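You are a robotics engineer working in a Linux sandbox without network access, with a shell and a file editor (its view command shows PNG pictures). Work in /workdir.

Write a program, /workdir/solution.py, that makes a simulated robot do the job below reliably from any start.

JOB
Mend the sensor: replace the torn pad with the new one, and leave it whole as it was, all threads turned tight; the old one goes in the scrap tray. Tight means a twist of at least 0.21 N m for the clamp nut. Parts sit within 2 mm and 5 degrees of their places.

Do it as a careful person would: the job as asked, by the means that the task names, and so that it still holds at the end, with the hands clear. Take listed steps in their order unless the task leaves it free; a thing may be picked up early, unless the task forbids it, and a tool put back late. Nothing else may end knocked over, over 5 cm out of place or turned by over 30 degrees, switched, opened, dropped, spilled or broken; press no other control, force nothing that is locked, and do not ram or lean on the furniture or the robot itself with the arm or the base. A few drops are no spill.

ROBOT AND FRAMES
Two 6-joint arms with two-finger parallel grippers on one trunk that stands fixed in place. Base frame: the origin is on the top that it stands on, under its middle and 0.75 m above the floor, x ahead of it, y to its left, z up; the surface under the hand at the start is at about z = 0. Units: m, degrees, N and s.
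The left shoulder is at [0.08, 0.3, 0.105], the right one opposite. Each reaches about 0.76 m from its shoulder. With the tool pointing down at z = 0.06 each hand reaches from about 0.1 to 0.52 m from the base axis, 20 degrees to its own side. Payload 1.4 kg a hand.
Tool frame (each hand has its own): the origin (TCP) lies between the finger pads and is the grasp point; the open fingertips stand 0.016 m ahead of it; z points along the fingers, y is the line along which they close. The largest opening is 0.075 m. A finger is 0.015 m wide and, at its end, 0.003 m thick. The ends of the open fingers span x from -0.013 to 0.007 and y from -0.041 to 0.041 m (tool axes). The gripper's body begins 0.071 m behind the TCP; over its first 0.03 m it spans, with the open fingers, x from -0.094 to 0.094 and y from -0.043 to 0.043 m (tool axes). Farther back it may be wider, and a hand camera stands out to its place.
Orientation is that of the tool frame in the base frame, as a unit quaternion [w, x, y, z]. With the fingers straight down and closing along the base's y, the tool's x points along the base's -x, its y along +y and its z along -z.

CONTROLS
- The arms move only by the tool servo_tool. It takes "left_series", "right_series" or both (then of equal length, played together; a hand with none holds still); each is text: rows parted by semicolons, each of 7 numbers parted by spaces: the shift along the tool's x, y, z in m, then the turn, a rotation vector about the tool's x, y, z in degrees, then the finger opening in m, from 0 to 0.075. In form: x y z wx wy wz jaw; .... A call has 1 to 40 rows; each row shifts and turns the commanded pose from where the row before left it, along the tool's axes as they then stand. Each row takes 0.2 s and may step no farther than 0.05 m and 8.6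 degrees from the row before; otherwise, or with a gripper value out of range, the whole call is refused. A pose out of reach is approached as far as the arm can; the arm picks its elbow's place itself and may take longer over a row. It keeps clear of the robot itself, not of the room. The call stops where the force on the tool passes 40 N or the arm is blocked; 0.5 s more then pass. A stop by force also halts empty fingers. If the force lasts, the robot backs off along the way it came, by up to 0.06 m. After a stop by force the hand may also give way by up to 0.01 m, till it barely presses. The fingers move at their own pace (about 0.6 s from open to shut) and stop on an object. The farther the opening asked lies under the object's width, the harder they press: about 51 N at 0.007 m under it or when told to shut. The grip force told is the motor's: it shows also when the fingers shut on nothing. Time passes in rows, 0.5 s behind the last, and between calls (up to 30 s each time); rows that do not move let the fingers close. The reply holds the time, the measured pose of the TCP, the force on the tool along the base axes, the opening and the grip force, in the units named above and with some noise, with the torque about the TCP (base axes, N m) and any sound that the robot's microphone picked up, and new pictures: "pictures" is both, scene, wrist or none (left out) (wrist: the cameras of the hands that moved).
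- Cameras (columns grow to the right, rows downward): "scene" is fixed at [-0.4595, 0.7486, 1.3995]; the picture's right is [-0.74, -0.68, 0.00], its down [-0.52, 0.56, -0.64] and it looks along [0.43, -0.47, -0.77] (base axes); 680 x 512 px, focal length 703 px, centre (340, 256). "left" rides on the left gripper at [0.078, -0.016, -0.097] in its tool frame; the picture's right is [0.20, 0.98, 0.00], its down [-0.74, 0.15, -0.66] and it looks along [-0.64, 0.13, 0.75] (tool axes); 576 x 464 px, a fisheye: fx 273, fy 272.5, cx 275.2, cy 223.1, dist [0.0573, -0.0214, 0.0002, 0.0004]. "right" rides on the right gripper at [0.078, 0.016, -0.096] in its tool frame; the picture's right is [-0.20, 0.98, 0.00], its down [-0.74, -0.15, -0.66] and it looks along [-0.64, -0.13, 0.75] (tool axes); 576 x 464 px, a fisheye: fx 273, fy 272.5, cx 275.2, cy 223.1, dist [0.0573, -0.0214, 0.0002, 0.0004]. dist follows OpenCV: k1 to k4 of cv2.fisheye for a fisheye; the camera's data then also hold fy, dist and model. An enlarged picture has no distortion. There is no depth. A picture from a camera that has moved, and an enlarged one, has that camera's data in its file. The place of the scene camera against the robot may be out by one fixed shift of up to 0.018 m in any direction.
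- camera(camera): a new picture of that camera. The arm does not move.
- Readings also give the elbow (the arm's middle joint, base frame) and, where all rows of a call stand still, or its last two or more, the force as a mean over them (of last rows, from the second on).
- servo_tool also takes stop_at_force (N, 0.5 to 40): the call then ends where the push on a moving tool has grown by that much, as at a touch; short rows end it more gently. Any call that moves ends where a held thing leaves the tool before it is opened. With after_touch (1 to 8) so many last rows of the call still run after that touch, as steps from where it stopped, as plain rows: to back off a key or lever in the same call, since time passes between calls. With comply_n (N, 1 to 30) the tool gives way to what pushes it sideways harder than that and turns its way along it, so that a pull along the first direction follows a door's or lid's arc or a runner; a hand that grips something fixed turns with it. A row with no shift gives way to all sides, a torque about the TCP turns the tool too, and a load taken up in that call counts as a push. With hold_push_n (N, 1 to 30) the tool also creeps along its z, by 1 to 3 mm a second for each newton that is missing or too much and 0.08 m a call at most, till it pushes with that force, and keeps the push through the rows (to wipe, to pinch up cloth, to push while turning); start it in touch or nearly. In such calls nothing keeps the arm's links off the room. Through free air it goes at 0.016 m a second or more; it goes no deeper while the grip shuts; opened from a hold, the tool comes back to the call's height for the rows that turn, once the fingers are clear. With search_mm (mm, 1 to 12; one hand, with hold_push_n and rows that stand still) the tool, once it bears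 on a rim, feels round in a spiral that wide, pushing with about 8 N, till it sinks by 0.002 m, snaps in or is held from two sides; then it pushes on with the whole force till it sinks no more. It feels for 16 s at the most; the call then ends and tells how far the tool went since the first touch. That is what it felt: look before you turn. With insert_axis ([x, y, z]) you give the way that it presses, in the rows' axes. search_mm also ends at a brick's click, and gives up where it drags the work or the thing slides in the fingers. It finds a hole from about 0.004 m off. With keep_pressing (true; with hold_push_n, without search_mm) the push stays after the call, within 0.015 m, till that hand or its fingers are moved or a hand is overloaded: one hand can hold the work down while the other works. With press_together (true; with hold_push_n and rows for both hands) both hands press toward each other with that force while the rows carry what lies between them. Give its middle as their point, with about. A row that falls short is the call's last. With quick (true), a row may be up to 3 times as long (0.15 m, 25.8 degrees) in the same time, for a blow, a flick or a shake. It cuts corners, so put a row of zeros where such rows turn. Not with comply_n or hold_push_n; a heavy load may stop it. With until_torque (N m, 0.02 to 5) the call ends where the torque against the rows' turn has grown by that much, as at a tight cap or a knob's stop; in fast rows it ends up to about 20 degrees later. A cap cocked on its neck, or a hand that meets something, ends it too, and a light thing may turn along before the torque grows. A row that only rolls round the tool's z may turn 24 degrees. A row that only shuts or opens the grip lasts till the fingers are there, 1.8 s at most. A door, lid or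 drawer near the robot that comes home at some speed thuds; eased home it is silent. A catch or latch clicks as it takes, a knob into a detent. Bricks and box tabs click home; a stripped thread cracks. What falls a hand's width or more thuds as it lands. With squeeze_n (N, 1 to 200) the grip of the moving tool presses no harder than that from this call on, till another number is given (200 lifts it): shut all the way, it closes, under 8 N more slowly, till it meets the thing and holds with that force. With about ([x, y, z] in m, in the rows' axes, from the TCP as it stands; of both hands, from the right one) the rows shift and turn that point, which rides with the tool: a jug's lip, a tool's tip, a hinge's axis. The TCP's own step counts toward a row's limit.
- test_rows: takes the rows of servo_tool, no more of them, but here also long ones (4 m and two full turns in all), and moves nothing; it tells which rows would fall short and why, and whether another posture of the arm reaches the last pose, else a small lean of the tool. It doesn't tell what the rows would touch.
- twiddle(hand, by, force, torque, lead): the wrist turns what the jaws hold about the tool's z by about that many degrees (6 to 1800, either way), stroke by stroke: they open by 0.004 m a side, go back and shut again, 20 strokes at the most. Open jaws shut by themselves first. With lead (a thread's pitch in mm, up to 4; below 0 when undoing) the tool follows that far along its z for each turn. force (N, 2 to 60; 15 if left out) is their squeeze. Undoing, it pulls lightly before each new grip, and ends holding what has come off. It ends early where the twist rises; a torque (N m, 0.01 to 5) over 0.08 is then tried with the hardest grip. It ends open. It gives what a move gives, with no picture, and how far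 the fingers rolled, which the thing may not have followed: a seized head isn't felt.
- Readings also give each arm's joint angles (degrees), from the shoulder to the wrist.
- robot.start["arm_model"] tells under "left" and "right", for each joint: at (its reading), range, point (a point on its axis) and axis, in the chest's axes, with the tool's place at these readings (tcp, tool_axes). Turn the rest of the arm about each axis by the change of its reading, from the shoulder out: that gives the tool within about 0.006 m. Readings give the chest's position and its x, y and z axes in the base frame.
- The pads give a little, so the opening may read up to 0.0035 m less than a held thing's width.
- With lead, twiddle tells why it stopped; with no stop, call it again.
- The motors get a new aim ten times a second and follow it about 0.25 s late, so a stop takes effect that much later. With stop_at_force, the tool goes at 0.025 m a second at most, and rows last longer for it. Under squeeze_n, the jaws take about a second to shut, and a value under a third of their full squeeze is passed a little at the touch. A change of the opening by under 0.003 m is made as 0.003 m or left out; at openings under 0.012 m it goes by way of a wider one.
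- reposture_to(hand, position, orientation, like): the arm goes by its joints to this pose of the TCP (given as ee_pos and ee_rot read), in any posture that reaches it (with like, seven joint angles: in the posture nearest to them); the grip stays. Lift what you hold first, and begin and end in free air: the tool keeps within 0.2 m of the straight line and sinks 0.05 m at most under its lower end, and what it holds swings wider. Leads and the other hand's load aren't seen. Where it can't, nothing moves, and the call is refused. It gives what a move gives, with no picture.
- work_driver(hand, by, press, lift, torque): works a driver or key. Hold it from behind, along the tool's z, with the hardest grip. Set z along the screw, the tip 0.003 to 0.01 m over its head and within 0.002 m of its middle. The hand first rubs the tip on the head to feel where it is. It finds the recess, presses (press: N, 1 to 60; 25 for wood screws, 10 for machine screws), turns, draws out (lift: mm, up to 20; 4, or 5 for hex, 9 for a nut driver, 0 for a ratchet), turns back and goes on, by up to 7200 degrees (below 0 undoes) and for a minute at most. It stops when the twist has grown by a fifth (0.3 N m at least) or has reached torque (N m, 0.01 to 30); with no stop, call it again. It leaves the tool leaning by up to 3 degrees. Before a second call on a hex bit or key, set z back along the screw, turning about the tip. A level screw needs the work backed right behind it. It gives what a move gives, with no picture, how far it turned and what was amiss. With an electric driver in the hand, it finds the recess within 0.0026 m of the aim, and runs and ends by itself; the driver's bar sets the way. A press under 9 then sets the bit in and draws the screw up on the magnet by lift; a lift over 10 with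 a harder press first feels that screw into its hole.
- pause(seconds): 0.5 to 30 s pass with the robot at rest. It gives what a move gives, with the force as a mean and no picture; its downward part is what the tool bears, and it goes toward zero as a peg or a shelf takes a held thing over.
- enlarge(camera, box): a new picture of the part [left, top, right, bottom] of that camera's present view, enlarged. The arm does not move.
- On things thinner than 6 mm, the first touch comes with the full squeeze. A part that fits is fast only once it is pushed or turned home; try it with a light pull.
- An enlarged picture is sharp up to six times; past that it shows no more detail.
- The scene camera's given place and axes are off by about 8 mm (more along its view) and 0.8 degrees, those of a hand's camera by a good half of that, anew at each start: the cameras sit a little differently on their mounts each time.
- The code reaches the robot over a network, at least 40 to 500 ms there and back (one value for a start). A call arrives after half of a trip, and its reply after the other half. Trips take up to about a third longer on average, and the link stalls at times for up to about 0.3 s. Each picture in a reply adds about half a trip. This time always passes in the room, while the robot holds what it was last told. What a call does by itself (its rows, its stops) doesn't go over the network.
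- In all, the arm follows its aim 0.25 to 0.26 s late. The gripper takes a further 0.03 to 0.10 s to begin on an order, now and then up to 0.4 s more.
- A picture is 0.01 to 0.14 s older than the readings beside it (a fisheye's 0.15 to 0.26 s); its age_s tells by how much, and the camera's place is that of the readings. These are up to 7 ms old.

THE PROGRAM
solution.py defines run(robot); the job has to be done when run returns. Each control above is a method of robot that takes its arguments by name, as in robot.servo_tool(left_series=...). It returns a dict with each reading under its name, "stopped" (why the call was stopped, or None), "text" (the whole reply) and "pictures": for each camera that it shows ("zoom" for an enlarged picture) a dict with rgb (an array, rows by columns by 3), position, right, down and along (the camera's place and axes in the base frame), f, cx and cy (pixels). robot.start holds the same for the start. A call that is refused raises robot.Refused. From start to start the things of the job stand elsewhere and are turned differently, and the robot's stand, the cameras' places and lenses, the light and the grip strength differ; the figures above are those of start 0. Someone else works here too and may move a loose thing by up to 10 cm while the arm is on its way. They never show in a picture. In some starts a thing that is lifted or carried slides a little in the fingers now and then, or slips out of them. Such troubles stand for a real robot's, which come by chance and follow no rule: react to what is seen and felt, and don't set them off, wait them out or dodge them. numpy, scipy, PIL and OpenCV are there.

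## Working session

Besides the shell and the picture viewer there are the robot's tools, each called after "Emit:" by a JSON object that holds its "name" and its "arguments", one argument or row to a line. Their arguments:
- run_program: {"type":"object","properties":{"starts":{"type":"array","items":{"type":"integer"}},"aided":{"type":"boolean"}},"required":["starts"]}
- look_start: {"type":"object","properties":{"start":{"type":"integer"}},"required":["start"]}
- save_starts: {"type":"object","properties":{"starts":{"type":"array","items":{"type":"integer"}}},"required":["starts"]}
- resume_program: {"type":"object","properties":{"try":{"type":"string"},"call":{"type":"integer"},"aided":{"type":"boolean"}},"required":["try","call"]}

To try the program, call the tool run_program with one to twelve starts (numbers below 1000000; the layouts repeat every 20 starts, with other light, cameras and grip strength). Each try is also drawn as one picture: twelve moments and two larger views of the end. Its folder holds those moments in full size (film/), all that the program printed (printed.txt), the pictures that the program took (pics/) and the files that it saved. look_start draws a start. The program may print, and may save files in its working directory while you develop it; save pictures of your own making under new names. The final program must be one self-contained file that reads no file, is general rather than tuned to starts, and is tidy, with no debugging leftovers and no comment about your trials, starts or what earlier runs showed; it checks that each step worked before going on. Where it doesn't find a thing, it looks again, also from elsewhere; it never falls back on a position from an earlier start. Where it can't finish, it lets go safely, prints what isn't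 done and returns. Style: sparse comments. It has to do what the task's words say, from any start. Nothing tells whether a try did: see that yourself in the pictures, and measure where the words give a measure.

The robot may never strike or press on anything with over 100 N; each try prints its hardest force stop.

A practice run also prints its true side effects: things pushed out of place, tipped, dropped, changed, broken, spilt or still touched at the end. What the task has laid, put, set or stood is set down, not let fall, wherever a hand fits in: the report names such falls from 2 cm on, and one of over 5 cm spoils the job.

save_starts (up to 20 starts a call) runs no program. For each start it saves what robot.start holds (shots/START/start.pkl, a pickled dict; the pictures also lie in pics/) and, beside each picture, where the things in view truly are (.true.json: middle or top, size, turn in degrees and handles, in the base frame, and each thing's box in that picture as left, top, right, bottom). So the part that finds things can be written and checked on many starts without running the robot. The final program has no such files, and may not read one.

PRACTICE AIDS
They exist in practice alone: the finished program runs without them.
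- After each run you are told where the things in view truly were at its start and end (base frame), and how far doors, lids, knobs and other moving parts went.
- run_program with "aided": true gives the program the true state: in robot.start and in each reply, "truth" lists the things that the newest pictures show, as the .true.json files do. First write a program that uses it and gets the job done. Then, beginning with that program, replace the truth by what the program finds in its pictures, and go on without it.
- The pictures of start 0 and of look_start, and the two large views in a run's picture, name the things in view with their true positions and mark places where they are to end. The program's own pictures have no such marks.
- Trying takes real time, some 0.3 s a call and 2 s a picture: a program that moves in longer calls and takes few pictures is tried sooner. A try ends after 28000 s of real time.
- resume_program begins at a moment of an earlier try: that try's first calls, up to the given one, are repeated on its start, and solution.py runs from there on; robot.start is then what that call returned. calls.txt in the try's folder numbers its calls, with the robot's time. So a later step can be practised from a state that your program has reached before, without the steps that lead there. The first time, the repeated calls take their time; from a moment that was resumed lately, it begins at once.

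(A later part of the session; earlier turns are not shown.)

```bash
cd /workdir; cat src/40_hand.py src/50_things.py
```

```text
# ---------------------------------------------------------------- one arm

JOINTS = [0, 1, 3, 4, 5, 6]
OPEN, TRAVEL = 0.075, 0.118
SLACK = np.repeat([1.5 * MM, 1.2 * DEG], 3)
STICTION = np.radians([0.7, 0.7, 0.7, 1.5, 1.5, 2.5])


class Hand:
    """Moves one arm in the frame of the table, correcting its readings by what its camera saw."""

    def __init__(self, robot, name):
        self.robot, self.name = robot, name
        start, model = robot.start, robot.start['arm_model'][name]
        chest = pose(start['chest position'], np.array(start['chest axes']).T)
        self.zero = np.radians(model['at'])[JOINTS]
        self.limits = np.radians(model['range'])[JOINTS]
        self.points = apply(chest, model['point'])[JOINTS]
        self.axes = unit(np.array(model['axis'])[JOINTS] @ chest[:3, :3].T)
        self.tool = chest @ pose(model['tcp'], Rotation.from_matrix(np.array(model['tool_axes']).T).as_matrix())
        self.base = self.points[0, :2]
        self.errors, self.offset, self.sightings = np.zeros(10), np.zeros(6), []
        self.note(start)
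        self.command, self.jaw, self.held = self.read, OPEN, None
        self.drag = {way: deque([2.5], 3) for way in (-1, 1)}
        self.roll_drag = deque([0.1], 9)
        self.home = self.facing((self.base[0] + 0.16, self.base[1] * 1.45, 0.16))
        self.lens = Picture(start['pictures'][name])
        self.given_mount = self.mount = inv(self.read) @ self.lens.given

    def note(self, reply):
        q = reply[self.name + '_ee_rot']
        self.read = pose(reply[self.name + '_ee_pos'], Rotation.from_quat([*q[1:], q[0]]).as_matrix())
        self.width, self.squeeze = reply[self.name + '_width'], reply[self.name + '_grip_force']
        self.force = np.array(reply[self.name + '_contact_force'])
        self.torque = np.array(reply[self.name + '_torque'])
        return reply

    def chain(self, joints):
        """The tool's pose and the Jacobian at the TCP."""
        T, axes, points = np.eye(4), [], []
        for axis, point, turn in zip(self.axes, self.points, joints - self.zero):
            axes.append(T[:3, :3] @ axis)
            points.append(apply(T, point))
            R = cv2.Rodrigues(axis * turn)[0]
            T = T @ pose(point - R @ point, R)
        T = T @ self.tool
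        return T, np.c_[np.cross(axes, T[:3, 3] - np.array(points)), axes].T

    def azimuth(self, T):
        return np.arctan2(*(T[:2, 3] - self.base)[::-1]) / DEG

    def facing(self, p, roll=0.0):
        """Fingers down at a point, with the wrist turned from its middle by roll."""
        return downward(p, self.azimuth(pose(p)) + roll)

    def solve(self, T):
        joints = self.zero.copy()
        joints[0] = self.azimuth(T) * DEG * np.sign(self.axes[0, 2])
        joints[5] = wrap(heading(T) - self.azimuth(T)) * DEG * np.sign(self.axes[5, 2])
        for _ in range(30):
            now, J = self.chain(joints)
            miss = difference(T, now)
            if abs(miss).max() < 1e-6:
                return joints
            step = np.linalg.solve(J.T @ J + 1e-6 * np.eye(6), J.T @ miss)
            joints = joints + step / max(1.0, abs(step).max() / 0.4)
        return None

    def modelled(self, joints, errors):
        return pose(errors[6:9], yaw=errors[9] / DEG) @ self.chain(joints + errors[:6])[0]

    def corrected(self, joints):
        return displaced(self.modelled(joints, self.errors), self.offset)

    @property
    def pose(self):
        return self.corrected(self.solve(self.read))

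    @property
    def aim(self):
        return self.corrected(self.solve(self.command))

    def joints_for(self, T):
        joints = self.solve(inv(pose(self.errors[6:9], yaw=self.errors[9] / DEG)) @ displaced(T, -self.offset))
        return None if joints is None else joints - self.errors[:6]

    def margin(self, T):
        """Degrees left to the nearest joint limit."""
        joints = self.joints_for(T)
        if joints is None:
            return -90.0
        return min((joints - self.limits[:, 0]).min(), (self.limits[:, 1] - joints).min()) / DEG

    def leaned(self, T, angle):
        """T with the fingers swung away from the arm's base."""
        axis = apply(pose(yaw=self.azimuth(T)), [0, -1, 0])
        return displaced(T, np.r_[0, 0, 0, axis * angle * DEG])

    def command_for(self, T):
        """The command that brings the tool to T, leaning outward where the wrist cannot bend enough."""
        for _ in range(25):
            joints = self.joints_for(T)
            excess = 10.0 if joints is None else (joints[3] - self.limits[3, 1]) / DEG + 2
            if excess <= 0:
                break
            T = self.leaned(T, excess * 0.4 + 0.05)
        if self.margin(T) < 1.2:
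            raise Failed('a place is out of the %s arm\'s reach' % self.name)
        return self.chain(joints)[0]

    def learn(self, picture, T, place):
        """Refit the joints' errors to a thing at a known place, seen at T; the rest becomes an offset."""
        seen = place @ inv(T) @ inv(self.mount)
        others = [item for item in self.sightings if abs(item[0] - picture.joints).max() > 6 * DEG]
        self.sightings = others[-11:] + [(picture.joints, seen)]
        sigma = np.repeat([1 * MM, 0.35 * DEG], 3)
        prior = np.r_[[2.5 * DEG] * 6, 15 * MM, 15 * MM, 2 * MM, 3 * DEG]

        def misfit(errors):
            return np.concatenate([difference(tool, self.modelled(joints, errors)) / sigma
                                   for joints, tool in self.sightings] + [errors / prior])
        self.errors = least_squares(misfit, self.errors, x_scale=prior, max_nfev=4).x
        self.offset = difference(seen, self.modelled(picture.joints, self.errors))
        picture.pose = seen @ self.mount

    def send(self, commands, **options):
        """Play commanded poses as rows."""
        rows, last = [], self.command
        for T in commands:
            x, first = untwist(inv(last) @ T), last
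            n = int(max(np.linalg.norm(x[:3]) / 0.045, np.linalg.norm(x[3:]) / DEG / (24 if options.get('quick') else 8.4))) + 1
            for k in range(1, n + 1):
                row = untwist(inv(last) @ first @ twist(x * k / n))
                rows.append(' '.join('%.6f' % v for v in (*row[:3], *row[3:] / DEG, self.jaw)))
                last = first @ twist(x * k / n)
        for first in range(0, len(rows), 40):
            reply = self.note(self.robot.servo_tool(**{self.name + '_series': ';'.join(rows[first:first + 40])}, **options))
            self.command = self.read if reply['stopped'] else last
            if self.held and not self.gripping:
                part, self.held = self.held, None
                part.pose, part.doubted = self.pose @ part.hold, True
                raise Retry('the %s slipped out of the fingers' % part.name)
            if reply['stopped']:
                raise Retry('the %s arm was stopped: %s' % (self.name, reply['stopped']))

    @property
    def gripping(self):
        return self.width > self.jaw + 0.6 * MM and self.squeeze > 3

    def line(self, start, goal, step):
        """Poses along a line that bends round the arm's base; the wrist turns the way that its joint allows."""
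        first, last = (pose(yaw=-self.azimuth(T)) @ pose(R=T[:3, :3]) for T in (start, goal))
        roll = heading(last) - heading(first)
        lean = untwist(inv(pose(yaw=roll) @ first) @ last)[3:]
        foot = np.r_[self.base, 0]
        a, b = start[:3, 3] - foot, goal[:3, 3] - foot
        nearest = min(0.2, np.hypot(*a[:2]), np.hypot(*b[:2]))
        n = int(max(np.linalg.norm(b - a) / step, np.hypot(roll, np.linalg.norm(lean) / DEG) / 7.5)) + 1
        path = []
        for k in np.arange(1, n + 1) / n:
            p = a + (b - a) * k
            p[:2] *= max(nearest / np.hypot(*p[:2]), 1.0)
            path.append(pose(foot + p, yaw=self.azimuth(pose(foot + p)) + roll * k) @ first @ twist(np.r_[0, 0, 0, lean * k]))
        return path

    def follow(self, path, **options):
        self.send([self.command_for(T) for T in path], **options)

    def move(self, goal, step=0.03, rest=2, raised=lambda T: T):
        """Move through free air. What the arm then lacks, beyond its slack, is booked to the command."""
        shift = difference(goal, self.aim)[:3]
        self.follow([raised(T) for T in self.line(self.aim, goal, step)] + [goal] * rest)
        lag = untwist(inv(self.command) @ self.read)
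        self.command = self.command @ twist(lag - np.clip(lag, -SLACK, SLACK))
        if abs(shift[2]) > max(0.008, 2 * np.hypot(*shift[:2])):
            self.drag[np.sign(shift[2])].append(-np.sign(shift[2]) * self.force[2])

    def travel(self, goal, floor=lambda T: TRAVEL):
        """Straight up, across no lower than floor tells for each pose, and straight down."""
        def raised(T):
            return lifted(T, max(floor(T) - T[2, 3], 0))
        if np.linalg.norm(difference(goal, self.aim) * [1, 1, 0, 0.05, 0.05, 0.05]) > 0.02:
            if floor(self.aim) > self.aim[2, 3] + 3 * MM:
                self.move(raised(self.aim), 0.008, 1)
            self.move(raised(goal), 0.02 if self.held else 0.03, 2, raised)
            if goal[2, 3] >= floor(goal):
                return
        self.move(goal, 0.008)

    def withdraw(self):
        if np.linalg.norm((self.aim - self.home)[:3, 3]) > 0.04:
            self.travel(self.home)

    def nudge(self, x):
        """Shift and turn the command by x, given in the table's axes."""
        goal = displaced(self.aim, x)
        self.follow(self.line(self.aim, goal, 0.003) + [goal])

    def settle(self, T, within=0.5 * MM, tries=6):
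        """Close in on T against the joints' friction."""
        for _ in range(tries):
            x = difference(T, self.pose)
            if np.linalg.norm(x[:3]) < within and np.linalg.norm(x[3:]) < 0.3 * DEG + within * 8:
                break
            if np.linalg.norm(difference(self.aim, self.pose)[:3]) > 10 * MM:
                raise Retry('the %s hand met something' % self.name)
            self.nudge(x * 0.9)

    def close_in(self, T):
        """Come to T as if from above, so that friction holds each joint back as it will on the way down."""
        goal = displaced(self.aim, difference(T, self.pose))
        joints, above = (self.solve(self.command_for(lifted(goal, dz))) for dz in (0, 3 * MM))
        away = above + np.where(above > joints - 0.03 * DEG, STICTION, -STICTION)
        away = np.clip(away, self.limits[:, 0] + DEG, self.limits[:, 1] - DEG)
        self.send([self.chain(joints + (away - joints) * k)[0] for k in (0.5, 1, 1, 0.6, 0.3, 0.1, 0, 0)])

    def feel(self, way, limit, step=2 * MM):
        """Go up (1) or down (-1) until something holds the hand back; tells whether it did."""
        start, behind = self.pose[2, 3], 0.0
        while way * (self.pose[2, 3] - start) < limit:
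            z = self.pose[2, 3]
            self.nudge([0, 0, way * step, 0, 0, 0])
            behind = max(behind + step - way * (self.pose[2, 3] - z), 0.0)
            if behind > 8 * MM or behind > 1.2 * MM and -way * self.force[2] > np.median(self.drag[way]) + 4:
                return True
        return False

    def wiggle(self, centre, radius):
        """Rub a circle round a pose, turning to and fro, at the present height."""
        centre = lifted(centre, self.aim[2, 3] - centre[2, 3])
        path = [displaced(centre, radius * np.array([np.cos(a), np.sin(a), 0, 0, 0, 14 * np.sin(0.6 * a)]))
                for a in np.arange(14) * np.pi / 4]
        self.follow(path + [centre, centre])

    def relax(self):
        """Take the sideways strain off what the hand holds."""
        self.nudge(difference(self.pose, self.aim) * [0.7, 0.7, 0.4, 0.5, 0.5, 0.5])

    def viewpoint(self, point, height=0.16):
        """A tool pose from which the camera has a free view of a point."""
        azimuth, distance = self.azimuth(pose(point)), np.linalg.norm(point[:2] - self.base)
        radius = np.clip(distance - 0.02, 0.17, 0.35)
        lean = np.arctan2(distance - radius + 0.08, height + 0.1 - point[2]) / DEG - 27
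        return self.leaned(self.facing(apply(pose((*self.base, 0), yaw=azimuth), [radius, 0, height])), max(lean, 0))

    def grip(self, jaw):
        self.jaw = jaw
        self.send([self.command])

    def look(self, point=None, radius=None):
        """A picture from the hand's camera, enlarged to the surroundings of a point if one is given."""
        if point is None:
            data = self.robot.camera(camera=self.name)['pictures'][self.name]
        else:
            P = apply(inv(self.pose @ self.mount), point)
            half = np.clip(self.lens.f[0] * radius / np.linalg.norm(P), 50, 180)
            middle = np.clip(self.lens.project(P), half, self.lens.size - half)
            box = [int(v) for v in (*(middle - half), *(middle + half))]
            data = self.robot.enlarge(camera=self.name, box=box)['pictures']['zoom']
        return self.prepare(data)

    def prepare(self, data):
        picture = Picture(data)
        picture.joints = self.solve(self.read)
        picture.pose = self.corrected(picture.joints) @ self.mount
        for hull in (on_finger(FINGER_HULL, -1, self.width), on_finger(FINGER_HULL, 1, self.width), GRIPPER_HULL):
            picture.block(apply(inv(self.mount), np.array(hull) * MM))
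        return picture

    def find_fingers(self):
        """Tell from the fingers' outlines how the camera sits on the hand."""
        picture = self.look(apply(self.pose, [0, 0, 0.005]), 0.06)
        picture.blocked[:] = 0
        model, guess = finger_model(self.width), inv(self.given_mount)
        starts = [guess @ pose(np.array([x, y, z]) * MM)
                  for x, z in ((0, 0), (4, 4), (-4, -4), (4, -4), (-4, 4)) for y in (-4, 0, 4)]
        rough = max((Match(picture, model, T, spread(5, 5, 0.05, 0.05), (14, 7, 3)) for T in starts), key=lambda m: m.quality)
        match = Match(picture, model, rough.T, spread(3, 3, 0.3, 0.3), (4, 2, 2))
        if match.quality < 0.7:
            return False
        self.mount = inv(match.T)
        return True


# ---------------------------------------------------------------- the things

class Thing:
    """Found roughly by a template on a plan view, then exactly by its edges. Its origin is at its foot.

    levels are the heights at which it may stand, rough is how far off the template may be (mm).
    """
    levels, yaws, rough, view, enough = (0,), range(0, 180, 6), 22, 0.075, (0.62, 35)
    pose, seated, doubted = None, False, False

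    def __init__(self, name, shape):
        self.name, self.shape = name, shape

    def middle(self, T):
        return apply(T, [0, 0, self.shape.top * 0.7])

    def candidates(self, picture, sensor):
        found = []
        for level in self.levels:
            plan = Plan(picture, level * MM + self.shape.top)
            found += [(score, lifted(T, -self.shape.top))
                      for score, T in plan.peaks(self.feature(plan), self.template, self.yaws)]
        return self.distinct(picture, found)

    def distinct(self, picture, found):
        """Of scored poses, the best four that lie apart in the picture."""
        kept = []
        for _, T in sorted(found, key=lambda item: -item[0]):
            ray = unit(self.middle(T) - picture.pose[:3, 3])
            if len(kept) < 4 and all(np.linalg.norm(ray - other) > 0.04 for _, other in kept):
                kept.append((T, ray))
        return [T for T, _ in kept]

    def measure(self, picture, guess, doubt):
        """The pose in the camera's frame, or None. doubt tells how far off the guess may be (mm)."""
        best = self.match(picture, guess, doubt)
        return best.T if best.quality > self.enough[0] and best.count > self.enough[1] else None

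    def match(self, picture, guess, doubt):
        T, model = inv(picture.pose) @ guess, self.model()
        pixels = doubt * MM * picture.f[0] / np.linalg.norm(T[:3, 3])
        reaches = [reach for reach in (24, 12) if reach < 1.5 * pixels] + [6, 3, 2]
        prior = spread(doubt, doubt, doubt / 3, doubt / 2)
        best = Match(picture, model, T, prior, reaches)
        for a in range(45, 360, 90):
            if best.quality < 0.85 or doubt > 10:
                start = T @ pose(apply(pose(yaw=a), [0.6 * doubt * MM, 0, 0]))
                best = max(best, Match(picture, model, start, prior, reaches), key=lambda m: m.count)
        while 0 < best.quality < 0.92:
            again = Match(picture, model, best.T, prior, reaches[-3:])
            if again.count < best.count + 3:
                break
            best = again
        return best


class Tray(Thing):
    view = 0.13

    def __init__(self):
        super().__init__('scrap tray', Prism(140, 110, 8, 0, 25))

    def feature(self, plan):
        return plan.red()

    def template(self, xy):
        gap = self.shape.distance(xy) / MM
        return gap < -2, (gap > 4) & (gap < 15)

    def measure(self, picture, guess, doubt):
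        plan = Plan(picture, self.shape.top * 0.6)
        score, T = max(plan.peaks(plan.red(), self.template, self.yaws, 0.4), key=lambda item: item[0], default=(0, None))
        return inv(picture.pose) @ lifted(T, -plan.height) if score > 0.45 else None


class Part(Thing):
    """A thing that is handled. grips maps the hand's turn on it to its width there.

    tip is the fingertips' height over its foot, squeeze how far under its width the jaws are sent,
    entry how far it sinks once it meets its seat (all mm). turns are the ways round that it fits.
    """
    levels, turns, leans, most_slant = (0, 15, 50), (0, 180), (0, -8, 8, -15, 15, -22, 22), 30

    def __init__(self, name, shape, seat, seated=True):
        super().__init__(name, shape)
        self.seat, self.seated, self.hold = pose(np.array(seat) * MM), seated, None

    def grasps(self):
        """Poses of the tool on the part, each with the part's width there and a worth."""
        for lean in self.leans:
            for turn, width in self.grips.items():
                tips = pose((0, 0, (self.tip + 6 * abs(np.sin(lean * DEG))) * MM), yaw=turn) @ pitched(lean)
                yield tips @ DOWN @ pose((0, 0, -TIP * MM)), width * MM, 1 / (1 + abs(lean) / 12) / width

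    @property
    def slant(self):
        """The angle between the held part's axis and the hand's."""
        return tilt_of(DOWN @ self.hold)

    def lies(self):
        """The ways in which the held part may be set down on the origin, the best first."""
        yield pose()

    def is_in(self, T):
        """Whether a held part, at a pose in the sensor's frame, has passed the rim of its seat."""
        return self.sits(T)

    def sits(self, T, slack=1.0):
        """Whether a pose in the sensor's frame is that of the part in its seat."""
        miss = (T - self.seat)[:3, 3] / MM
        return max(np.hypot(*miss[:2]) / 3, abs(miss[2]) / 2.3, tilt_of(T) / 3, abs(wrap(yaw_of(T), 180)) / 5) < slack


class Frame(Part):
    grips, tip, squeeze, entry = {0: 54, 180: 54}, 1.5, 4.0, STUD_TOP - BODY_TOP

    def __init__(self):
        super().__init__('clamp frame', Prism(120, 54, 3, 0, FRAME_HEIGHT), (0, 0, BODY_TOP))

    def model(self):
        return frame_model()

    def feature(self, plan):
        return plan.blue()

    def template(self, xy):
        gap, window = self.shape.distance(xy) / MM, Prism(42, 32, 0, 0, 0).distance(xy) / MM
        return (gap < -1) & (window > 1), (gap > 4) & (gap < 12) | (window < -3)


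class Nut(Part):
    """engaged counts its turns on the stud."""
    grips, tip, squeeze, entry = dict.fromkeys(range(0, 360, 30), 27.5), 3.0, 3.5, STUD_TOP - THREAD_TOP
    turns, leans, most_slant, rough, view, enough = range(0, 360, 30), (0,), 7, 12, 0.06, (0.74, 35)
    rests = [pose(), pitched(180)] + [pose(yaw=yaw) @ pitched(tilt) for tilt in (39, 90) for yaw in range(0, 360, 30)]

    def __init__(self, side):
        super().__init__('clamp nut', disc(28, 0, NUT_HEIGHT), (side * STUD_X, 0, FRAME_TOP))
        self.tight = False

    @property
    def engaged(self):
        return (THREAD_TOP - self.seat[2, 3] / MM) / THREAD_PITCH

    @engaged.setter
    def engaged(self, turns):
        self.seat[2, 3] = (THREAD_TOP - turns * THREAD_PITCH) * MM

    def is_in(self, T):
        return self.sits(T) and T[2, 3] < (THREAD_TOP + 1.4) * MM

    def sits(self, T, slack=1.0):
        miss = (T - self.seat)[:3, 3] / MM
        return max(np.hypot(*miss[:2]), abs(miss[2]) * 0.8, tilt_of(T) / 5) < 2.5 * slack

    def model(self):
        return nut_model()

    def outlines(self, picture, height, centre, radius):
        return Plan(picture, height).outlines(self.model(), self.rests, self.middle(pose()), centre[:2], radius)

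    def candidates(self, picture, sensor):
        on_top = self.outlines(picture, (FRAME_TOP + 12) * MM, sensor.pose[:3, 3], 0.075)
        return self.distinct(picture, on_top + self.outlines(picture, 0.018, picture.pose[:3, 3], 0.28))

    def match(self, picture, guess, doubt):
        """A loose nut may lie otherwise than guessed. Its turn about its own axis stays that of the guess."""
        def better(best, T):
            other = Match(picture, self.model(), T, spread(6, 6, 15, 1), (12, 12, 6, 3, 2))
            return other if other.score > best.score + 1 else best

        best, middle = super().match(picture, guess, doubt), self.middle(guess)
        if self.seated:
            return best
        found = self.outlines(picture, middle[2], middle, 0.012 + doubt * MM) if best.quality < 0.92 else []
        for _, T in sorted(found, key=lambda item: -item[0])[:6]:
            best = better(best, inv(picture.pose) @ T)
        best = better(best, best.T @ pose((0, 0, (NUT_BOSS + NUT_HEIGHT) * MM)) @ pitched(180))
        best.T = best.T @ pose(yaw=-yaw_of(inv(guess) @ picture.pose @ best.T))
        return best

    @property
    def tipped(self):
        return not self.seated and tilt_of(self.pose) > 20

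    def grasps(self):
        """A nut that has tipped over is taken with the hand leaning toward its top."""
        if not self.tipped:
            yield from super().grasps()
            return
        middle, tilt = self.middle(self.pose), tilt_of(self.pose)
        height = (middle[2] - apply(self.pose, self.shape.corners())[:, 2].min()) / MM
        for yaw in range(0, 360, 20) if tilt > 150 else [np.arctan2(self.pose[1, 2], self.pose[0, 2]) / DEG]:
            for lean in range(38, 33 if tilt > 150 else -12, -3):
                depth = min((height - 2 - 6 * abs(np.sin(lean * DEG))) / np.cos(lean * DEG), 7)
                for turn in (0, 180):
                    T = pose(middle, yaw=yaw) @ pitched(lean) @ pose(yaw=turn) @ DOWN @ pose((0, 0, (depth - TIP) * MM))
                    yield inv(self.pose) @ T, self.grips[0] * MM, np.exp(-abs(tilt - lean) / 25)

    def lies(self):
        """What the hand cannot set upright, it sets down less tipped than it was."""
        for tilt in range(0, int(min(self.slant, 106)) + 1, 3):
            for way in {tilt, -tilt}:
                T = pose(R=(inv(self.hold) @ pitched(way) @ self.hold)[:3, :3])
                yield pose((*-self.middle(T)[:2], -apply(T, self.shape.corners())[:, 2].min())) @ T


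class Pad(Part):
    grips, tip, squeeze, entry = {0: 30, 90: 40, 180: 30, 270: 40}, 9.0, 3.2, BODY_TOP - POCKET_FLOOR
    rough, view = 50, 0.038

    def __init__(self, torn):
        super().__init__('torn pad' if torn else 'new pad', Prism(50, 40, 0, 0, PAD_HEIGHT), (0, 0, POCKET_FLOOR), torn)
        self.torn = torn

    def candidates(self, picture, sensor):
        """Places that tile the view: the dots show only in an enlarged picture."""
        ahead = pose((*picture.pose[:2, 3], 0), yaw=np.arctan2(picture.pose[1, 2], picture.pose[0, 2]) / DEG)
        return [ahead @ pose((x, y, 0.008)) for x in (0.11, 0.0) for y in (0, -0.12, 0.12)]

    def measure(self, picture, guess, doubt):
        near = inv(picture.pose) @ guess
        for T in pads_in(picture, guess[2, 3] + PAD_HEIGHT * MM, near if doubt < 5 else None):
            place = picture.pose @ T
            if self.is_torn(picture, T) == self.torn and tilt_of(place) < 40 and abs(place[2, 3] - guess[2, 3]) < 0.06:
                return T if T[:3, 0] @ near[:3, 0] > 0 else T @ pose(yaw=180)
        return None

    @staticmethod
    def is_torn(picture, T):
        """A tear shows between the dots as a streak that is darker than both its sides."""
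        ij = np.moveaxis(np.mgrid[-1.5:2, -2.5:2.6:0.2], 0, -1)
        P = np.dstack([ij * DOT_PITCH, np.full(ij.shape[:2], PAD_HEIGHT)]) * MM
        shade = np.log(picture.sample(picture.project(apply(T, P))).mean(-1) + 10)
        return np.median((np.minimum(shade[:, :-8], shade[:, 8:]) - shade[:, 4:-4]).max(1)) > 0.3


class Sensor(Thing):
    view, enough = 0.09, (0.47, 80)

    def __init__(self, frame, nuts):
        super().__init__('sensor', Prism(120, 54, 3, 0, FRAME_TOP))
        self.frame, self.nuts = frame, nuts

    def model(self):
        model = base_model(bare=not self.frame.seated) + Model([], [Prism(40, 30, 3, BODY_TOP, POCKET_FLOOR + PAD_HEIGHT)])
        if self.frame.seated:
            model += frame_model(BODY_TOP, 0.4, holes=False)
        for nut in self.nuts:
            x = nut.seat[0, 3] / MM
            if not nut.seated:
                model += stud_model(FRAME_TOP if self.frame.seated else BODY_TOP, x)
            elif abs(nut.engaged - THREAD_TURNS) < 0.01:
                model += nut_model(FRAME_TOP, x)
            else:
                model += Model([], [disc(29, FRAME_TOP, THREAD_TOP + NUT_HEIGHT, (x, 0))])
        return model

    def feature(self, plan):
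        return plan.blue() if self.frame.seated else plan.dark()

    def template(self, xy):
        if self.frame.seated:
            return self.frame.template(xy)
        gap = self.shape.distance(xy) / MM
        return (gap < -3) & (abs(xy[..., 0]) > 0.027), (gap > 10) & (gap < 22)
```

```bash
cd /workdir; cat src/60_job.py
```

```text
# ---------------------------------------------------------------- the job

LOOKOUTS = [np.array([x, y, 0.0]) for x in (0.2, 0.36) for y in (0, 0.17, -0.17, 0.34, -0.34, 0.48, -0.48)]
GRID = np.moveaxis(np.mgrid[0:400, -440:440], 0, -1) * CELL
NUT_OPEN, NUT_LIGHT, NUT_FIRM = 0.046, 0.025, 0.018
FREE_TURNS, TIGHT = 5.7, 0.42


class Job:
    def __init__(self, robot):
        self.hands = [Hand(robot, name) for name in ('left', 'right')]
        self.frame, self.nuts, self.old, self.new = Frame(), [Nut(-1), Nut(1)], Pad(torn=True), Pad(torn=False)
        self.sensor, self.tray = Sensor(self.frame, self.nuts), Tray()
        self.things = [self.sensor, self.tray, self.frame, *self.nuts, self.old, self.new]
        self.bare, self.checked = np.zeros(GRID.shape[:2], bool), False

    def place(self, thing):
        return self.sensor.pose @ thing.seat if thing.seated else thing.pose

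    def holder(self, part):
        return next((hand for hand in self.hands if hand.held is part), None)

    def lying(self, but=None):
        return [thing for thing in self.things
                if thing is not but and thing.pose is not None and not thing.seated and not self.holder(thing)]

    @staticmethod
    def nearest(hands, T):
        return sorted(hands, key=lambda hand: np.linalg.norm(T[:2, 3] - hand.base))

    def go(self, hand, goal):
        for other in self.hands:
            if other is not hand:
                other.withdraw()
        hand.travel(goal, lambda T: self.floor(hand.held, T))

    def floor(self, part, T):
        """The least height for a travelling hand. A part is carried low, except over the sensor."""
        if part is None:
            return TRAVEL
        P = apply(inv(self.sensor.pose) @ T, np.vstack([apply(part.hold, part.shape.corners()), WRIST]))
        return T[2, 3] + (np.interp(BODY.distance(P[:, :2]), [0.035, 0.075], [0.084, 0.042]) - P[:, 2]).max()

    # ------------------------------------------------------------ looking

    def look(self, hand, thing=None, guess=None, doubt=0):
        picture = hand.look() if thing is None else hand.look(thing.middle(guess), thing.view + doubt * MM)
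        if hand.held and hand.held is not thing:
            picture.block(apply(inv(hand.mount) @ hand.held.hold, hand.held.shape.corners()), 8)
        for part in self.lying() if thing is self.sensor else ():
            if isinstance(part, Part) and self.in_the_way(part):
                picture.block(apply(inv(picture.pose) @ part.pose, part.shape.corners()), 8)
        if isinstance(thing, Part) and self.hidden(thing, guess, picture.pose):
            picture.block(apply(inv(picture.pose) @ self.sensor.pose, self.sensor.shape.corners()))
        return picture

    def hidden(self, part, T, camera):
        """The share of a part at T that lies behind the sensor for a camera."""
        P, eye = apply(inv(self.sensor.pose) @ T, part.shape.corners()), (inv(self.sensor.pose) @ camera)[:3, 3]
        return self.sensor.shape.hides(P, eye, -3 * MM).mean() if P[:, 2].mean() < 0.035 else 0.0

    def see(self, hand, thing, guess, doubt):
        picture = self.look(hand, thing, guess, doubt)
        return picture, thing.measure(picture, guess, doubt)

    def survey(self, hand, point):
        """Take a wide picture and note where the table is bare."""
        self.go(hand, hand.viewpoint(point))
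        picture = self.look(hand)
        if hand.sightings:
            plan = Plan(picture, 0.0)
            ij = ((plan.xy - GRID[0, 0]) / CELL).round().astype(int)
            known = plan.seen & ((ij >= 0) & (ij < self.bare.shape)).all(-1)
            self.bare[tuple(ij[known].T)] = plan.bare()[known]
        return picture

    def search(self, thing, near, hands):
        """Look from one place after another, the nearest first."""
        for point in [near] + sorted(LOOKOUTS, key=lambda p: np.linalg.norm(p - near)):
            hand = self.nearest(hands, pose(point))[0]
            for guess in thing.candidates(self.survey(hand, point), self.sensor):
                picture, T = self.see(hand, thing, guess, thing.rough)
                if T is not None and self.is_likely(thing, picture.pose @ T):
                    return hand, picture, T
        raise Failed('the %s is nowhere to be seen' % thing.name)

    def is_likely(self, thing, T):
        """Rule out the other nut, and pictures of a part, which seem to float or to lie under the table."""
        if not isinstance(thing, Part):
            return True
        if thing in self.nuts and any(nut is not thing and np.linalg.norm((self.place(nut) - T)[:2, 3]) < 0.017
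                                      for nut in self.nuts):
            return False
        P = apply(inv(self.sensor.pose) @ T, thing.shape.corners())
        return -0.018 < P[:, 2].min() < (0.085 if PLATE.distance(P[:, :2]).min() < 0 else 0.03)

    def find(self, thing, near):
        hand, picture, T = self.search(thing, np.array([*near[:2], 0.0]), self.hands)
        thing.doubted = False
        if thing is self.sensor:
            return self.learn(hand, picture, T)
        thing.pose, thing.seated = picture.pose @ T, False
        if isinstance(thing, Part) and np.linalg.norm((thing.pose - self.sensor.pose @ thing.seat)[:2, 3]) < 0.012:
            self.go(hand, hand.facing((*thing.pose[:2, 3], TRAVEL)))
            self.inspect(hand, thing)

    def learn(self, hand, picture, T):
        """Take in a sighting of the sensor: a small miss is the arm's, a large one means that it was moved."""
        known = self.sensor.pose
        if known is not None and (picture.pose @ T)[:3, 0] @ known[:3, 0] < 0:
            T = T @ pose(yaw=180)
        yaw = yaw_of(picture.pose @ T)
        seen = pose((*(picture.pose[:3, 3] - apply(pose(yaw=yaw), inv(T)[:3, 3]))[:2], 0), yaw=yaw)
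        limit = 0.05 if not hand.sightings else 0.02 if len(hand.sightings) < 4 else 0.01
        if known is None or np.linalg.norm(difference(seen, known) * [1, 1, 0, 0, 0, 0.12]) > limit:
            self.sensor.pose = seen
        hand.learn(picture, T, self.sensor.pose)
        return self.sensor.pose is known

    def sight(self, hand):
        """Correct the hand's pose by the sensor."""
        for doubt in (6, 20):
            picture, T = self.see(hand, self.sensor, self.sensor.pose, doubt)
            if T is not None and self.learn(hand, picture, T):
                return
            if T is not None:
                raise Retry('the sensor has been moved')
        self.sensor.doubted = True
        raise Retry('the sensor is not where it was')

    def locate(self, hand, thing, doubts=(8, 20)):
        """Measure a thing anew where it is thought to be; tells how far off that was."""
        guess = self.place(thing)
        for doubt in doubts:
            picture, T = self.see(hand, thing, guess, doubt)
            if T is not None and self.is_likely(thing, picture.pose @ T):
                thing.pose, thing.doubted = picture.pose @ T, False
                return np.linalg.norm((thing.pose - guess)[:2, 3])
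        thing.pose, thing.seated, thing.doubted = guess, False, True
        raise Retry('the %s is not where it was' % thing.name)

    def inspect(self, hand, part, slack=1.0):
        """Tell by sight whether a part is in its seat."""
        self.sight(hand)
        self.locate(hand, part)
        part.seated = part.sits(inv(self.sensor.pose) @ part.pose, slack)
        return part.seated

    def check_hold(self, hand):
        """Measure how the part lies in the fingers."""
        part = hand.held
        for doubt in (4, 12):
            _, T = self.see(hand, part, hand.pose @ part.hold, doubt)
            if T is not None:
                part.hold = hand.mount @ T
                return True
        return False

    # ------------------------------------------------------------ planning

    def clearance(self, points, part):
        """The least sideways distance (mm) of points from the things that reach up to them, the part aside."""
        solids = [(thing.pose, thing.shape) for thing in self.lying(part) if thing is not self.sensor]
        solids += [(self.sensor.pose, solid) for solid in [PLATE] + self.sensor.model().solids]
        gaps = [1.0]
        for T, solid in solids:
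            low = points[points[:, 2] < apply(T, solid.corners())[:, 2].max()]
            gaps += list(solid.distance(apply(inv(T), low)[:, :2]))
        return min(gaps) / MM

    def ease(self, hand, T, part=None, lift=0.02):
        """How well the hand can work at a pose, in degrees left to its joints; below zero it cannot."""
        wrist = apply(T, WRIST) - [0, 0, 0.009]
        if wrist[:, 2].min() < 0 or np.hypot(*wrist[:, :2].T).min() < 0.05 or np.linalg.norm(T[:2, 3] - hand.base) > 0.62:
            return -1.0
        ease = min(hand.margin(T) - 3, hand.margin(lifted(T, lift)) + 1, 15)
        if ease <= 0 or wrist[:, 2].min() < 0.08 and self.clearance(wrist, part) < 10:
            return -1.0
        return ease / (1 + 20 * max((wrist[:, 0] - 0.39 - np.minimum(0.6 * wrist[:, 2], 0.05)).max(), 0))

    def ease_of_taking(self, hand, T, part, width):
        ease = self.ease(hand, T, part)
        if ease > 0 and not part.seated:
            fingers = np.vstack([on_finger(FINGER_HULL, side, width + 0.017) * MM for side in (-1, 1)])
            ease = min(ease, max(self.clearance(apply(T, fingers), part), 0.1))
            ease *= 1 - 0.95 * self.hidden(part, part.pose, lifted(T, 0.03) @ hand.mount)
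        return ease

    def plan(self, part, hands, goals=()):
        """The best hand, tool pose and width for taking a part to one of the goals, or None."""
        best, choice = 0.0, None
        for grasp, width, worth in part.grasps():
            for hand in self.nearest(hands, self.place(part)):
                if 15 * worth > best:
                    ease = self.ease_of_taking(hand, self.place(part) @ grasp, part, width)
                    if goals and ease * worth > best:
                        ease = min(ease, max(self.ease(hand, goal @ grasp, part) for goal in goals))
                    if ease * worth > best:
                        best, choice = ease * worth, (hand, self.place(part) @ grasp, width)
        return choice

    def choose(self, part):
        choice = self.plan(part, self.hands)
        if choice is None:
            raise Failed('the %s is out of reach' % part.name)
        return choice

    def best_goal(self, hand, goals):
        """Of the poses for the held part, the index of the one that suits the arm best, or None."""
        tools = [goal @ inv(hand.held.hold) for goal in goals]
        eases = [self.ease(hand, T) - abs(wrap(heading(T) - hand.azimuth(T))) / 1000 for T in tools]
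        return int(np.argmax(eases)) if max(eases) > -0.5 else None

    def free_spot(self, hands, part):
        """The nearest bare place to the sensor where the hands can put a part and take it again."""
        free = self.bare & (PLATE.distance(apply(inv(self.sensor.pose), np.dstack([GRID, 0 * self.bare]))[..., :2]) > 0.02)
        for thing in self.lying(part):
            free &= thing.shape.distance(apply(inv(thing.pose), np.dstack([GRID, 0 * self.bare]))[..., :2]) > 0.02
        room = cv2.distanceTransform(free.astype(np.uint8), cv2.DIST_L2, 5) * CELL - np.linalg.norm(part.shape.half)
        good = (room > 0.008) & (np.linalg.norm(GRID, axis=-1) > 0.18) & (GRID[..., 0] > 0.13) & (GRID[..., 0] < 0.37)
        for hand in hands:
            reach = np.linalg.norm(GRID - hand.base, axis=-1)
            good &= (reach > 0.17) & (reach < (0.34 if len(hands) == 1 else 0.43))
        cost = np.linalg.norm(GRID - self.sensor.pose[:2, 3], axis=-1) - 4 * np.minimum(room, 0.03)
        return GRID[good][cost[good].argmin()] if good.any() else None

    # ------------------------------------------------------------ handling

    def take(self, part, hand, goal, width):
        hand.jaw = width + 0.017
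        for height in (0.045, 0.02):
            self.go(hand, lifted(goal, height))
            if part.seated:
                self.inspect(hand, part, 1.5)
            else:
                self.locate(hand, part)
            goals = [self.place(part) @ grasp for grasp, across, _ in part.grasps() if across == width]
            shifts = [np.linalg.norm(difference(T, goal) * [1, 1, 0.5, 0.07, 0.07, 0.07]) for T in goals]
            if min(shifts) > 0.02:
                raise Retry('the %s lies otherwise than it did' % part.name)
            goal = goals[np.argmin(shifts)]
        hand.move(goal, 0.004, 1)
        hand.settle(goal, 0.8 * MM)
        hand.grip(width - part.squeeze * MM)
        if not hand.gripping or hand.width > width + 0.003:
            hand.grip(width + 0.017)
            raise Retry('the fingers did not close on the %s' % part.name)
        caught, part.hold = self.in_the_way(part), inv(hand.pose) @ self.place(part)
        hand.held, part.seated = part, False
        if caught and hand.feel(1, (part.entry + 3) * MM, 3 * MM):
            hand.wiggle(hand.aim, 1.5 * MM)
            if hand.feel(1, (part.entry + 3) * MM):
                raise Failed('the %s is stuck' % part.name)

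    def fetch(self, part, hands, goals):
        """Get a part into one of the hands that reaches one of the goals, by way of the other hand if need be."""
        hand = self.holder(part)
        if hand and (hand not in hands or self.best_goal(hand, goals) is None):
            self.park(hand, self.hands)
        if not self.holder(part):
            choice = self.plan(part, hands, goals)
            if choice is None:
                self.park(self.lift(part), self.hands)
                choice = self.plan(part, hands, goals)
            if choice is None:
                raise Failed('no hand can bring the %s to its place' % part.name)
            self.take(part, *choice)
        return self.holder(part)

    def lift(self, part):
        if not self.holder(part):
            self.take(part, *self.choose(part))
        return self.holder(part)

    def release(self, hand):
        part, hand.held = hand.held, None
        part.pose = hand.pose @ part.hold
        hand.relax()
        hand.grip(min(hand.width + 0.018, OPEN))
        hand.move(lifted(hand.aim, 0.028), 0.005)

    def hover(self, hand, point, height):
        """Bring the held part over a point, turned as suits the arm. Gives the pose for it there, or None."""
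        for lie in hand.held.lies():
            goals = [pose(point, yaw=yaw) @ lie for yaw in range(0, 360, 30)]
            best = self.best_goal(hand, goals)
            if best is not None:
                self.go(hand, lifted(goals[best], height) @ inv(hand.held.hold))
                return goals[best]
        return None

    def set_down(self, hand, point):
        """Lower the held part by touch; tells whether it came to rest at the point's height."""
        part = hand.held
        if self.hover(hand, point, 0.038) is None:
            return False
< truncated 25 characters >and)
        goal = self.hover(hand, point, 0.016)
        if goal is None or not hand.feel(-1, 0.035) or (hand.pose @ part.hold - goal)[2, 3] > 0.012:
            return False
        self.release(hand)
        self.locate(hand, part)
        return True

    def find_room(self, hand, hands, part):
        """Look for bare table where all of the given hands reach a part."""
        near = np.mean([hand.home[:2, 3] for hand in hands], 0)
        for point in sorted(LOOKOUTS, key=lambda p: np.linalg.norm(p[:2] - near))[:6]:
            spot = self.free_spot(hands, part)
            self.survey(hand, point if spot is None else np.r_[spot, 0])
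            if spot is not None and self.free_spot(hands, part) is not None:
                return
        raise Failed('there is no room for the %s' % part.name)

    def park(self, hand, hands):
        part = hand.held
        for _ in range(4):
            if self.free_spot(hands, part) is None:
                self.find_room(hand, hands, part)
            spot = self.free_spot(hands, part)
            if self.set_down(hand, (*spot, 0)):
                return
            self.bare[np.linalg.norm(GRID - spot, axis=-1) < 0.03] = False
        raise Failed('the %s could not be set down' % part.name)

    def insert(self, part, hands):
        """Bring a part into its seat and keep hold of it."""
        seats = [part.seat @ pose(yaw=turn) for turn in part.turns]
        hand = self.fetch(part, hands, [self.sensor.pose @ seat for seat in seats])
        best = self.best_goal(hand, [self.sensor.pose @ seat for seat in seats])
        if best is None:
            raise Retry('the %s lies badly in the fingers' % part.name)

        def tool(height):
            return lifted(self.sensor.pose @ seats[best], height * MM) @ inv(part.hold)

        def observe():
            if not self.check_hold(hand) or part.slant > part.most_slant:
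                self.park(hand, [hand])
                raise Retry('the %s lies badly in the fingers' % part.name)
            self.sight(hand)
            return inv(self.sensor.pose) @ hand.pose @ part.hold

        for height in (STUD_TOP + 15 - part.seat[2, 3] / MM, part.entry + 7):
            self.go(hand, tool(height))
            observe()
        for count in range(6):
            hand.close_in(tool(part.entry + 3.5))
            seen = observe()
            miss = apply(seen, part.shape.corners()) - apply(lifted(seats[best], (part.entry + 3.5) * MM), part.shape.corners())
            if abs(miss * [1, 1, 0.35]).max() < (0.45 + 0.08 * count) * MM:
                break
        lag = difference(hand.aim, hand.pose)
        for radius in (0, 1.6):
            if radius:
                hand.wiggle(displaced(tool(0), lag), radius * MM)
            hand.feel(-1, (part.entry + 8) * MM, 1.5 * MM)
            if part.is_in(observe()):
                return hand
        raise Retry('the %s does not go in' % part.name)

    # ------------------------------------------------------------ threads

    def over_nut(self, hand, nut, roll, rise=0.0):
        """The hand on a nut, with the fingertips above the pad."""
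        height = max(nut.seat[2, 3] / MM + nut.tip, POCKET_FLOOR + PAD_HEIGHT + 2) + TIP + rise
        return hand.facing((*(self.sensor.pose @ nut.seat)[:2, 3], height * MM), roll)

    def swing(self, hand, nut):
        """The widest range through which the hand can roll on a nut."""
        best, low = (0, 0), None
        for roll in range(-110, 111, 10):
            T = self.over_nut(hand, nut, roll)
            T[2, 3] = (THREAD_TOP + nut.tip + TIP) * MM
            if self.ease(hand, T, lift=0.0) <= 0:
                low = None
            elif low is None:
                low = roll
            elif roll - low > best[1] - best[0]:
                best = low, roll
        return best

    def hand_for(self, nut):
        hand = max(self.nearest(self.hands, self.sensor.pose @ nut.seat), key=lambda hand: np.ptp(self.swing(hand, nut)))
        if np.ptp(self.swing(hand, nut)) < 30:
            raise Failed('a clamp nut is out of reach')
        return hand

    def reach_nut(self, nut, hand, way):
        """Put the open fingers round a nut, ready to undo it (way 1) or do it up (-1)."""
        first, last = self.swing(hand, nut)[::way]
        hand.jaw = NUT_OPEN
        for roll in (last, (first + last) / 2, first):
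            self.go(hand, self.over_nut(hand, nut, roll, 24))
            self.sight(hand)
        hand.move(self.over_nut(hand, nut, first), 0.004)

    def stroke(self, hand, nut, end):
        """Roll the hand round a nut; if it grips, it follows the thread."""
        start = hand.aim
        roll = wrap(heading(start) - hand.azimuth(start))
        turns = (end - roll) / 360 * hand.gripping
        n, xy = int(abs(end - roll) / 12) + 1, self.place(nut)[:2, 3]
        done = np.minimum(np.arange(1, n + 2) / n, 1)
        if hand.gripping:
            rise = turns * THREAD_PITCH * MM * done
        else:
            rise = (self.over_nut(hand, nut, end, 3.5)[2, 3] - start[2, 3]) * np.minimum(6 * done, 1)
        nut.engaged = np.clip(nut.engaged - turns, 0.0, THREAD_TURNS)
        hand.follow([hand.facing((*xy, start[2, 3] + dz), roll + (end - roll) * k) for k, dz in zip(done, rise)], quick=True)

    def regrip(self, hand, nut, roll, jaw):
        if hand.gripping:
            hand.grip(NUT_OPEN)
            self.stroke(hand, nut, roll)
        self.sight(hand)
        hand.settle(self.over_nut(hand, nut, roll), 1.2 * MM, 2)
        hand.grip(jaw)
        if not 0.0255 < hand.width < 0.03:
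            hand.grip(NUT_OPEN)
            nut.pose, nut.doubted = self.place(nut), True
            raise Retry('the fingers did not close on a clamp nut')

    def comes_off(self, hand, nut):
        """Pull lightly on a nut. If it is free, it stays in the hand."""
        aim, nut.pose, nut.hold = hand.aim, self.place(nut), inv(hand.pose) @ self.place(nut)
        if hand.feel(1, 0.007):
            hand.follow([aim, aim])
            return False
        hand.held, nut.seated, nut.engaged = nut, False, 0.0
        return True

    def undo(self, nut, hand):
        first, last = self.swing(hand, nut)
        self.reach_nut(nut, hand, 1)
        nut.tight = False
        for count in range(int(12 * 360 / (last - first))):
            self.regrip(hand, nut, first, NUT_LIGHT if count else NUT_FIRM)
            self.stroke(hand, nut, last)
            if nut.engaged < 0.2 and self.comes_off(hand, nut):
                return
        raise Failed('a clamp nut does not come off')

    def start_thread(self, nut, hand):
        """Turn a nut back on its stud and then forward, and try whether it has caught."""
        for roll in self.swing(hand, nut)[::-1]:
            self.stroke(hand, nut, roll)
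        if self.comes_off(hand, nut):
            raise Retry('a clamp nut did not catch its thread')

    def do_up(self, nut, hand):
        """Run a nut down with a light grip, then tighten it in small steps with a firm one."""
        last, first = self.swing(hand, nut)
        while nut.engaged < FREE_TURNS - 0.05:
            self.regrip(hand, nut, first, NUT_LIGHT)
            self.stroke(hand, nut, max(last, first - (FREE_TURNS - nut.engaged) * 360))
            if hand.torque[2] > np.median(hand.roll_drag) + 0.2 and len(hand.roll_drag) > 3:
                break
            hand.roll_drag.append(hand.torque[2])
        for _ in range(int(720 / (first - last)) + 1):
            self.regrip(hand, nut, first, NUT_FIRM)
            roll, twisting = first, 0.0
            while roll > last and twisting < TIGHT:
                roll -= 4 if twisting > 0.1 else 10
                self.stroke(hand, nut, roll)
                twisting = hand.torque[2] - np.median(hand.roll_drag)
            if twisting >= TIGHT:
                return
        raise Failed('a clamp nut does not get tight')

    # ------------------------------------------------------------ steps

    def wake(self, hand):
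        """Tell how the hand's camera sits, and how the arm's readings err."""
        for point in sorted(LOOKOUTS, key=lambda p: np.linalg.norm(p[:2] - hand.base))[:5]:
            if hand.find_fingers():
                break
            self.go(hand, hand.viewpoint(point))
        else:
            raise Failed('the %s camera does not show the fingers' % hand.name)
        between = np.r_[np.mean([hand.base for hand in self.hands], 0) + [0.2, 0], 0]
        self.learn(*self.search(self.sensor, between if self.sensor.pose is None else self.sensor.pose[:3, 3], [hand]))
        for roll in (-55, 55):
            self.go(hand, hand.viewpoint(self.sensor.middle(self.sensor.pose), 0.135) @ pose(yaw=roll))
            self.sight(hand)

    def prepare(self):
        for hand in self.hands:
            hand.withdraw()
        for hand in self.hands:
            if len(hand.sightings) < 3:
                self.wake(hand)
        for thing, hand in ((self.tray, self.hands[1]), (self.new, self.hands[0])):
            if thing.pose is None:
                self.find(thing, hand.base + [0.27, 0])

    def in_the_way(self, part):
        if part.seated or self.holder(part):
            return True
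        return PLATE.distance(apply(inv(self.sensor.pose) @ part.pose, part.shape.corners())[:, :2]).min() < 0.003

    def remove(self, part):
        if not self.holder(part):
            screwed = part.seated and part in self.nuts
            hand = self.hand_for(part) if screwed else self.choose(part)[0]
            self.find_room(hand, [hand], part)
            if screwed:
                self.undo(part, hand)
        hand = self.lift(part)
        self.park(hand, [hand])

    def scrapped(self):
        return not (self.old.seated or self.holder(self.old)) and \
            self.tray.shape.distance(apply(inv(self.tray.pose), self.old.pose[:3, 3])[:2]) < -0.022

    def scrap(self):
        goals = [self.tray.pose @ pose((0, 0, TRAY_FLOOR * MM), yaw=yaw) for yaw in range(0, 360, 45)]
        hand = self.fetch(self.old, self.hands, goals)
        self.hover(hand, (*self.tray.pose[:2, 3], TRAY_FLOOR * MM), 0.038)
        if self.locate(hand, self.tray) > 0.025:
            raise Retry('the tray has been moved')
        if not self.set_down(hand, (*self.tray.pose[:2, 3], TRAY_FLOOR * MM)):
            raise Retry('the torn pad did not get down to the floor of the tray')
        self.check_tray()

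    def check_tray(self):
        hand = self.nearest(self.hands, self.tray.pose)[0]
        self.go(hand, hand.viewpoint(self.tray.pose[:3, 3] * [1, 1, 0], TRAVEL))
        self.locate(hand, self.tray)
        self.locate(hand, self.old)

    def fit(self, part):
        hand = self.insert(part, self.hands)
        self.release(hand)
        part.seated = part.doubted = True
        if not self.inspect(hand, part):
            raise Retry('the %s is not in its seat' % part.name)

    def stand_up(self, nut):
        hand = self.holder(nut) or self.choose(nut)[0]
        self.find_room(hand, [hand], nut)
        self.park(self.lift(nut), [hand])

    def fasten(self, nut):
        hand = self.hand_for(nut)
        if nut.seated:
            self.reach_nut(nut, hand, -1)
            self.regrip(hand, nut, self.swing(hand, nut)[1], NUT_LIGHT)
        else:
            nut.engaged = 0.0
            self.insert(nut, [hand])
            hand.held, nut.seated = None, True
        if nut.engaged < 0.7:
            self.start_thread(nut, hand)
        self.do_up(nut, hand)
        hand.nudge([0, 0, 0, 0, 0, difference(hand.pose, hand.aim)[5]])
        hand.grip(NUT_OPEN)
        hand.move(lifted(hand.aim, 0.024), 0.005)
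        nut.engaged = THREAD_TURNS
        if not self.inspect(hand, nut):
            raise Failed('a clamp nut jammed before it was down')
        nut.tight = True

    def check(self):
        """Look the finished work over."""
        self.check_tray()
        hand = self.nearest(self.hands, self.sensor.pose)[0]
        self.go(hand, hand.viewpoint(self.sensor.middle(self.sensor.pose), 0.125))
        self.inspect(hand, self.new, 1.5)
        self.checked = True

    def pending(self):
        """The steps that are left, in their order."""
        if self.new.pose is None:
            return [('find the parts and mend the sensor', self.prepare)]
        above = [] if self.new.seated and self.frame.seated else self.nuts if self.new.seated else [*self.nuts, self.frame]
        steps = [('take off the ' + part.name, self.remove, part) for part in above if self.in_the_way(part)]
        steps += [('put the torn pad in the tray', self.scrap)] * (not self.scrapped())
        steps += [('fit the ' + part.name, self.fit, part) for part in (self.new, self.frame) if not part.seated or part in above]
        for nut in self.nuts:
            steps += [('stand the %s up' % nut.name, self.stand_up, nut)] * nut.tipped
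            steps += [('tighten the ' + nut.name, self.fasten, nut)] * (not nut.tight or bool(above))
        self.checked &= not steps
        return steps + [('check the work', self.check)] * (not self.checked)

    def recover(self):
        """Free the fingers of a nut that is on its stud, and find what has gone astray."""
        for hand in self.hands:
            if hand.gripping and not hand.held:
                hand.grip(min(hand.width + 0.018, OPEN))
        for thing in self.things:
            if thing.doubted:
                self.find(thing, thing.pose[:2, 3])

    def leave(self):
        """Lay down what is still held and take the hands away."""
        for hand in self.hands:
            for action in (lambda: hand.held and self.park(hand, [hand]),
                           lambda: hand.held and hand.feel(-1, 0.2, 4 * MM) and self.release(hand),
                           lambda: hand.held or hand.grip(min(max(hand.jaw, hand.width + 0.018 * hand.gripping), OPEN)),
                           hand.withdraw):
                try:
                    action()
                except (Failed, Retry) as trouble:
                    print('While leaving:', trouble)

    def mend(self):
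        tries = Counter()
        try:
            while self.pending():
                try:
                    self.recover()
                    for words, step, *things in self.pending()[:1]:
                        tries[words] += 1
                        if tries[words] > 14:
                            raise Failed('a step went wrong again and again')
                        step(*things)
                except Retry as trouble:
                    print('Looking again:', trouble)
                    tries[None] += 1
                    if tries[None] > 40:
                        raise Failed('too much went wrong')
            print('The sensor is mended.')
        except Failed as trouble:
            print('Gave up: %s. Not done: %s.' % (trouble, ', '.join(step[0] for step in self.pending())))
        self.leave()


def run(robot):
    Job(robot).mend()
```

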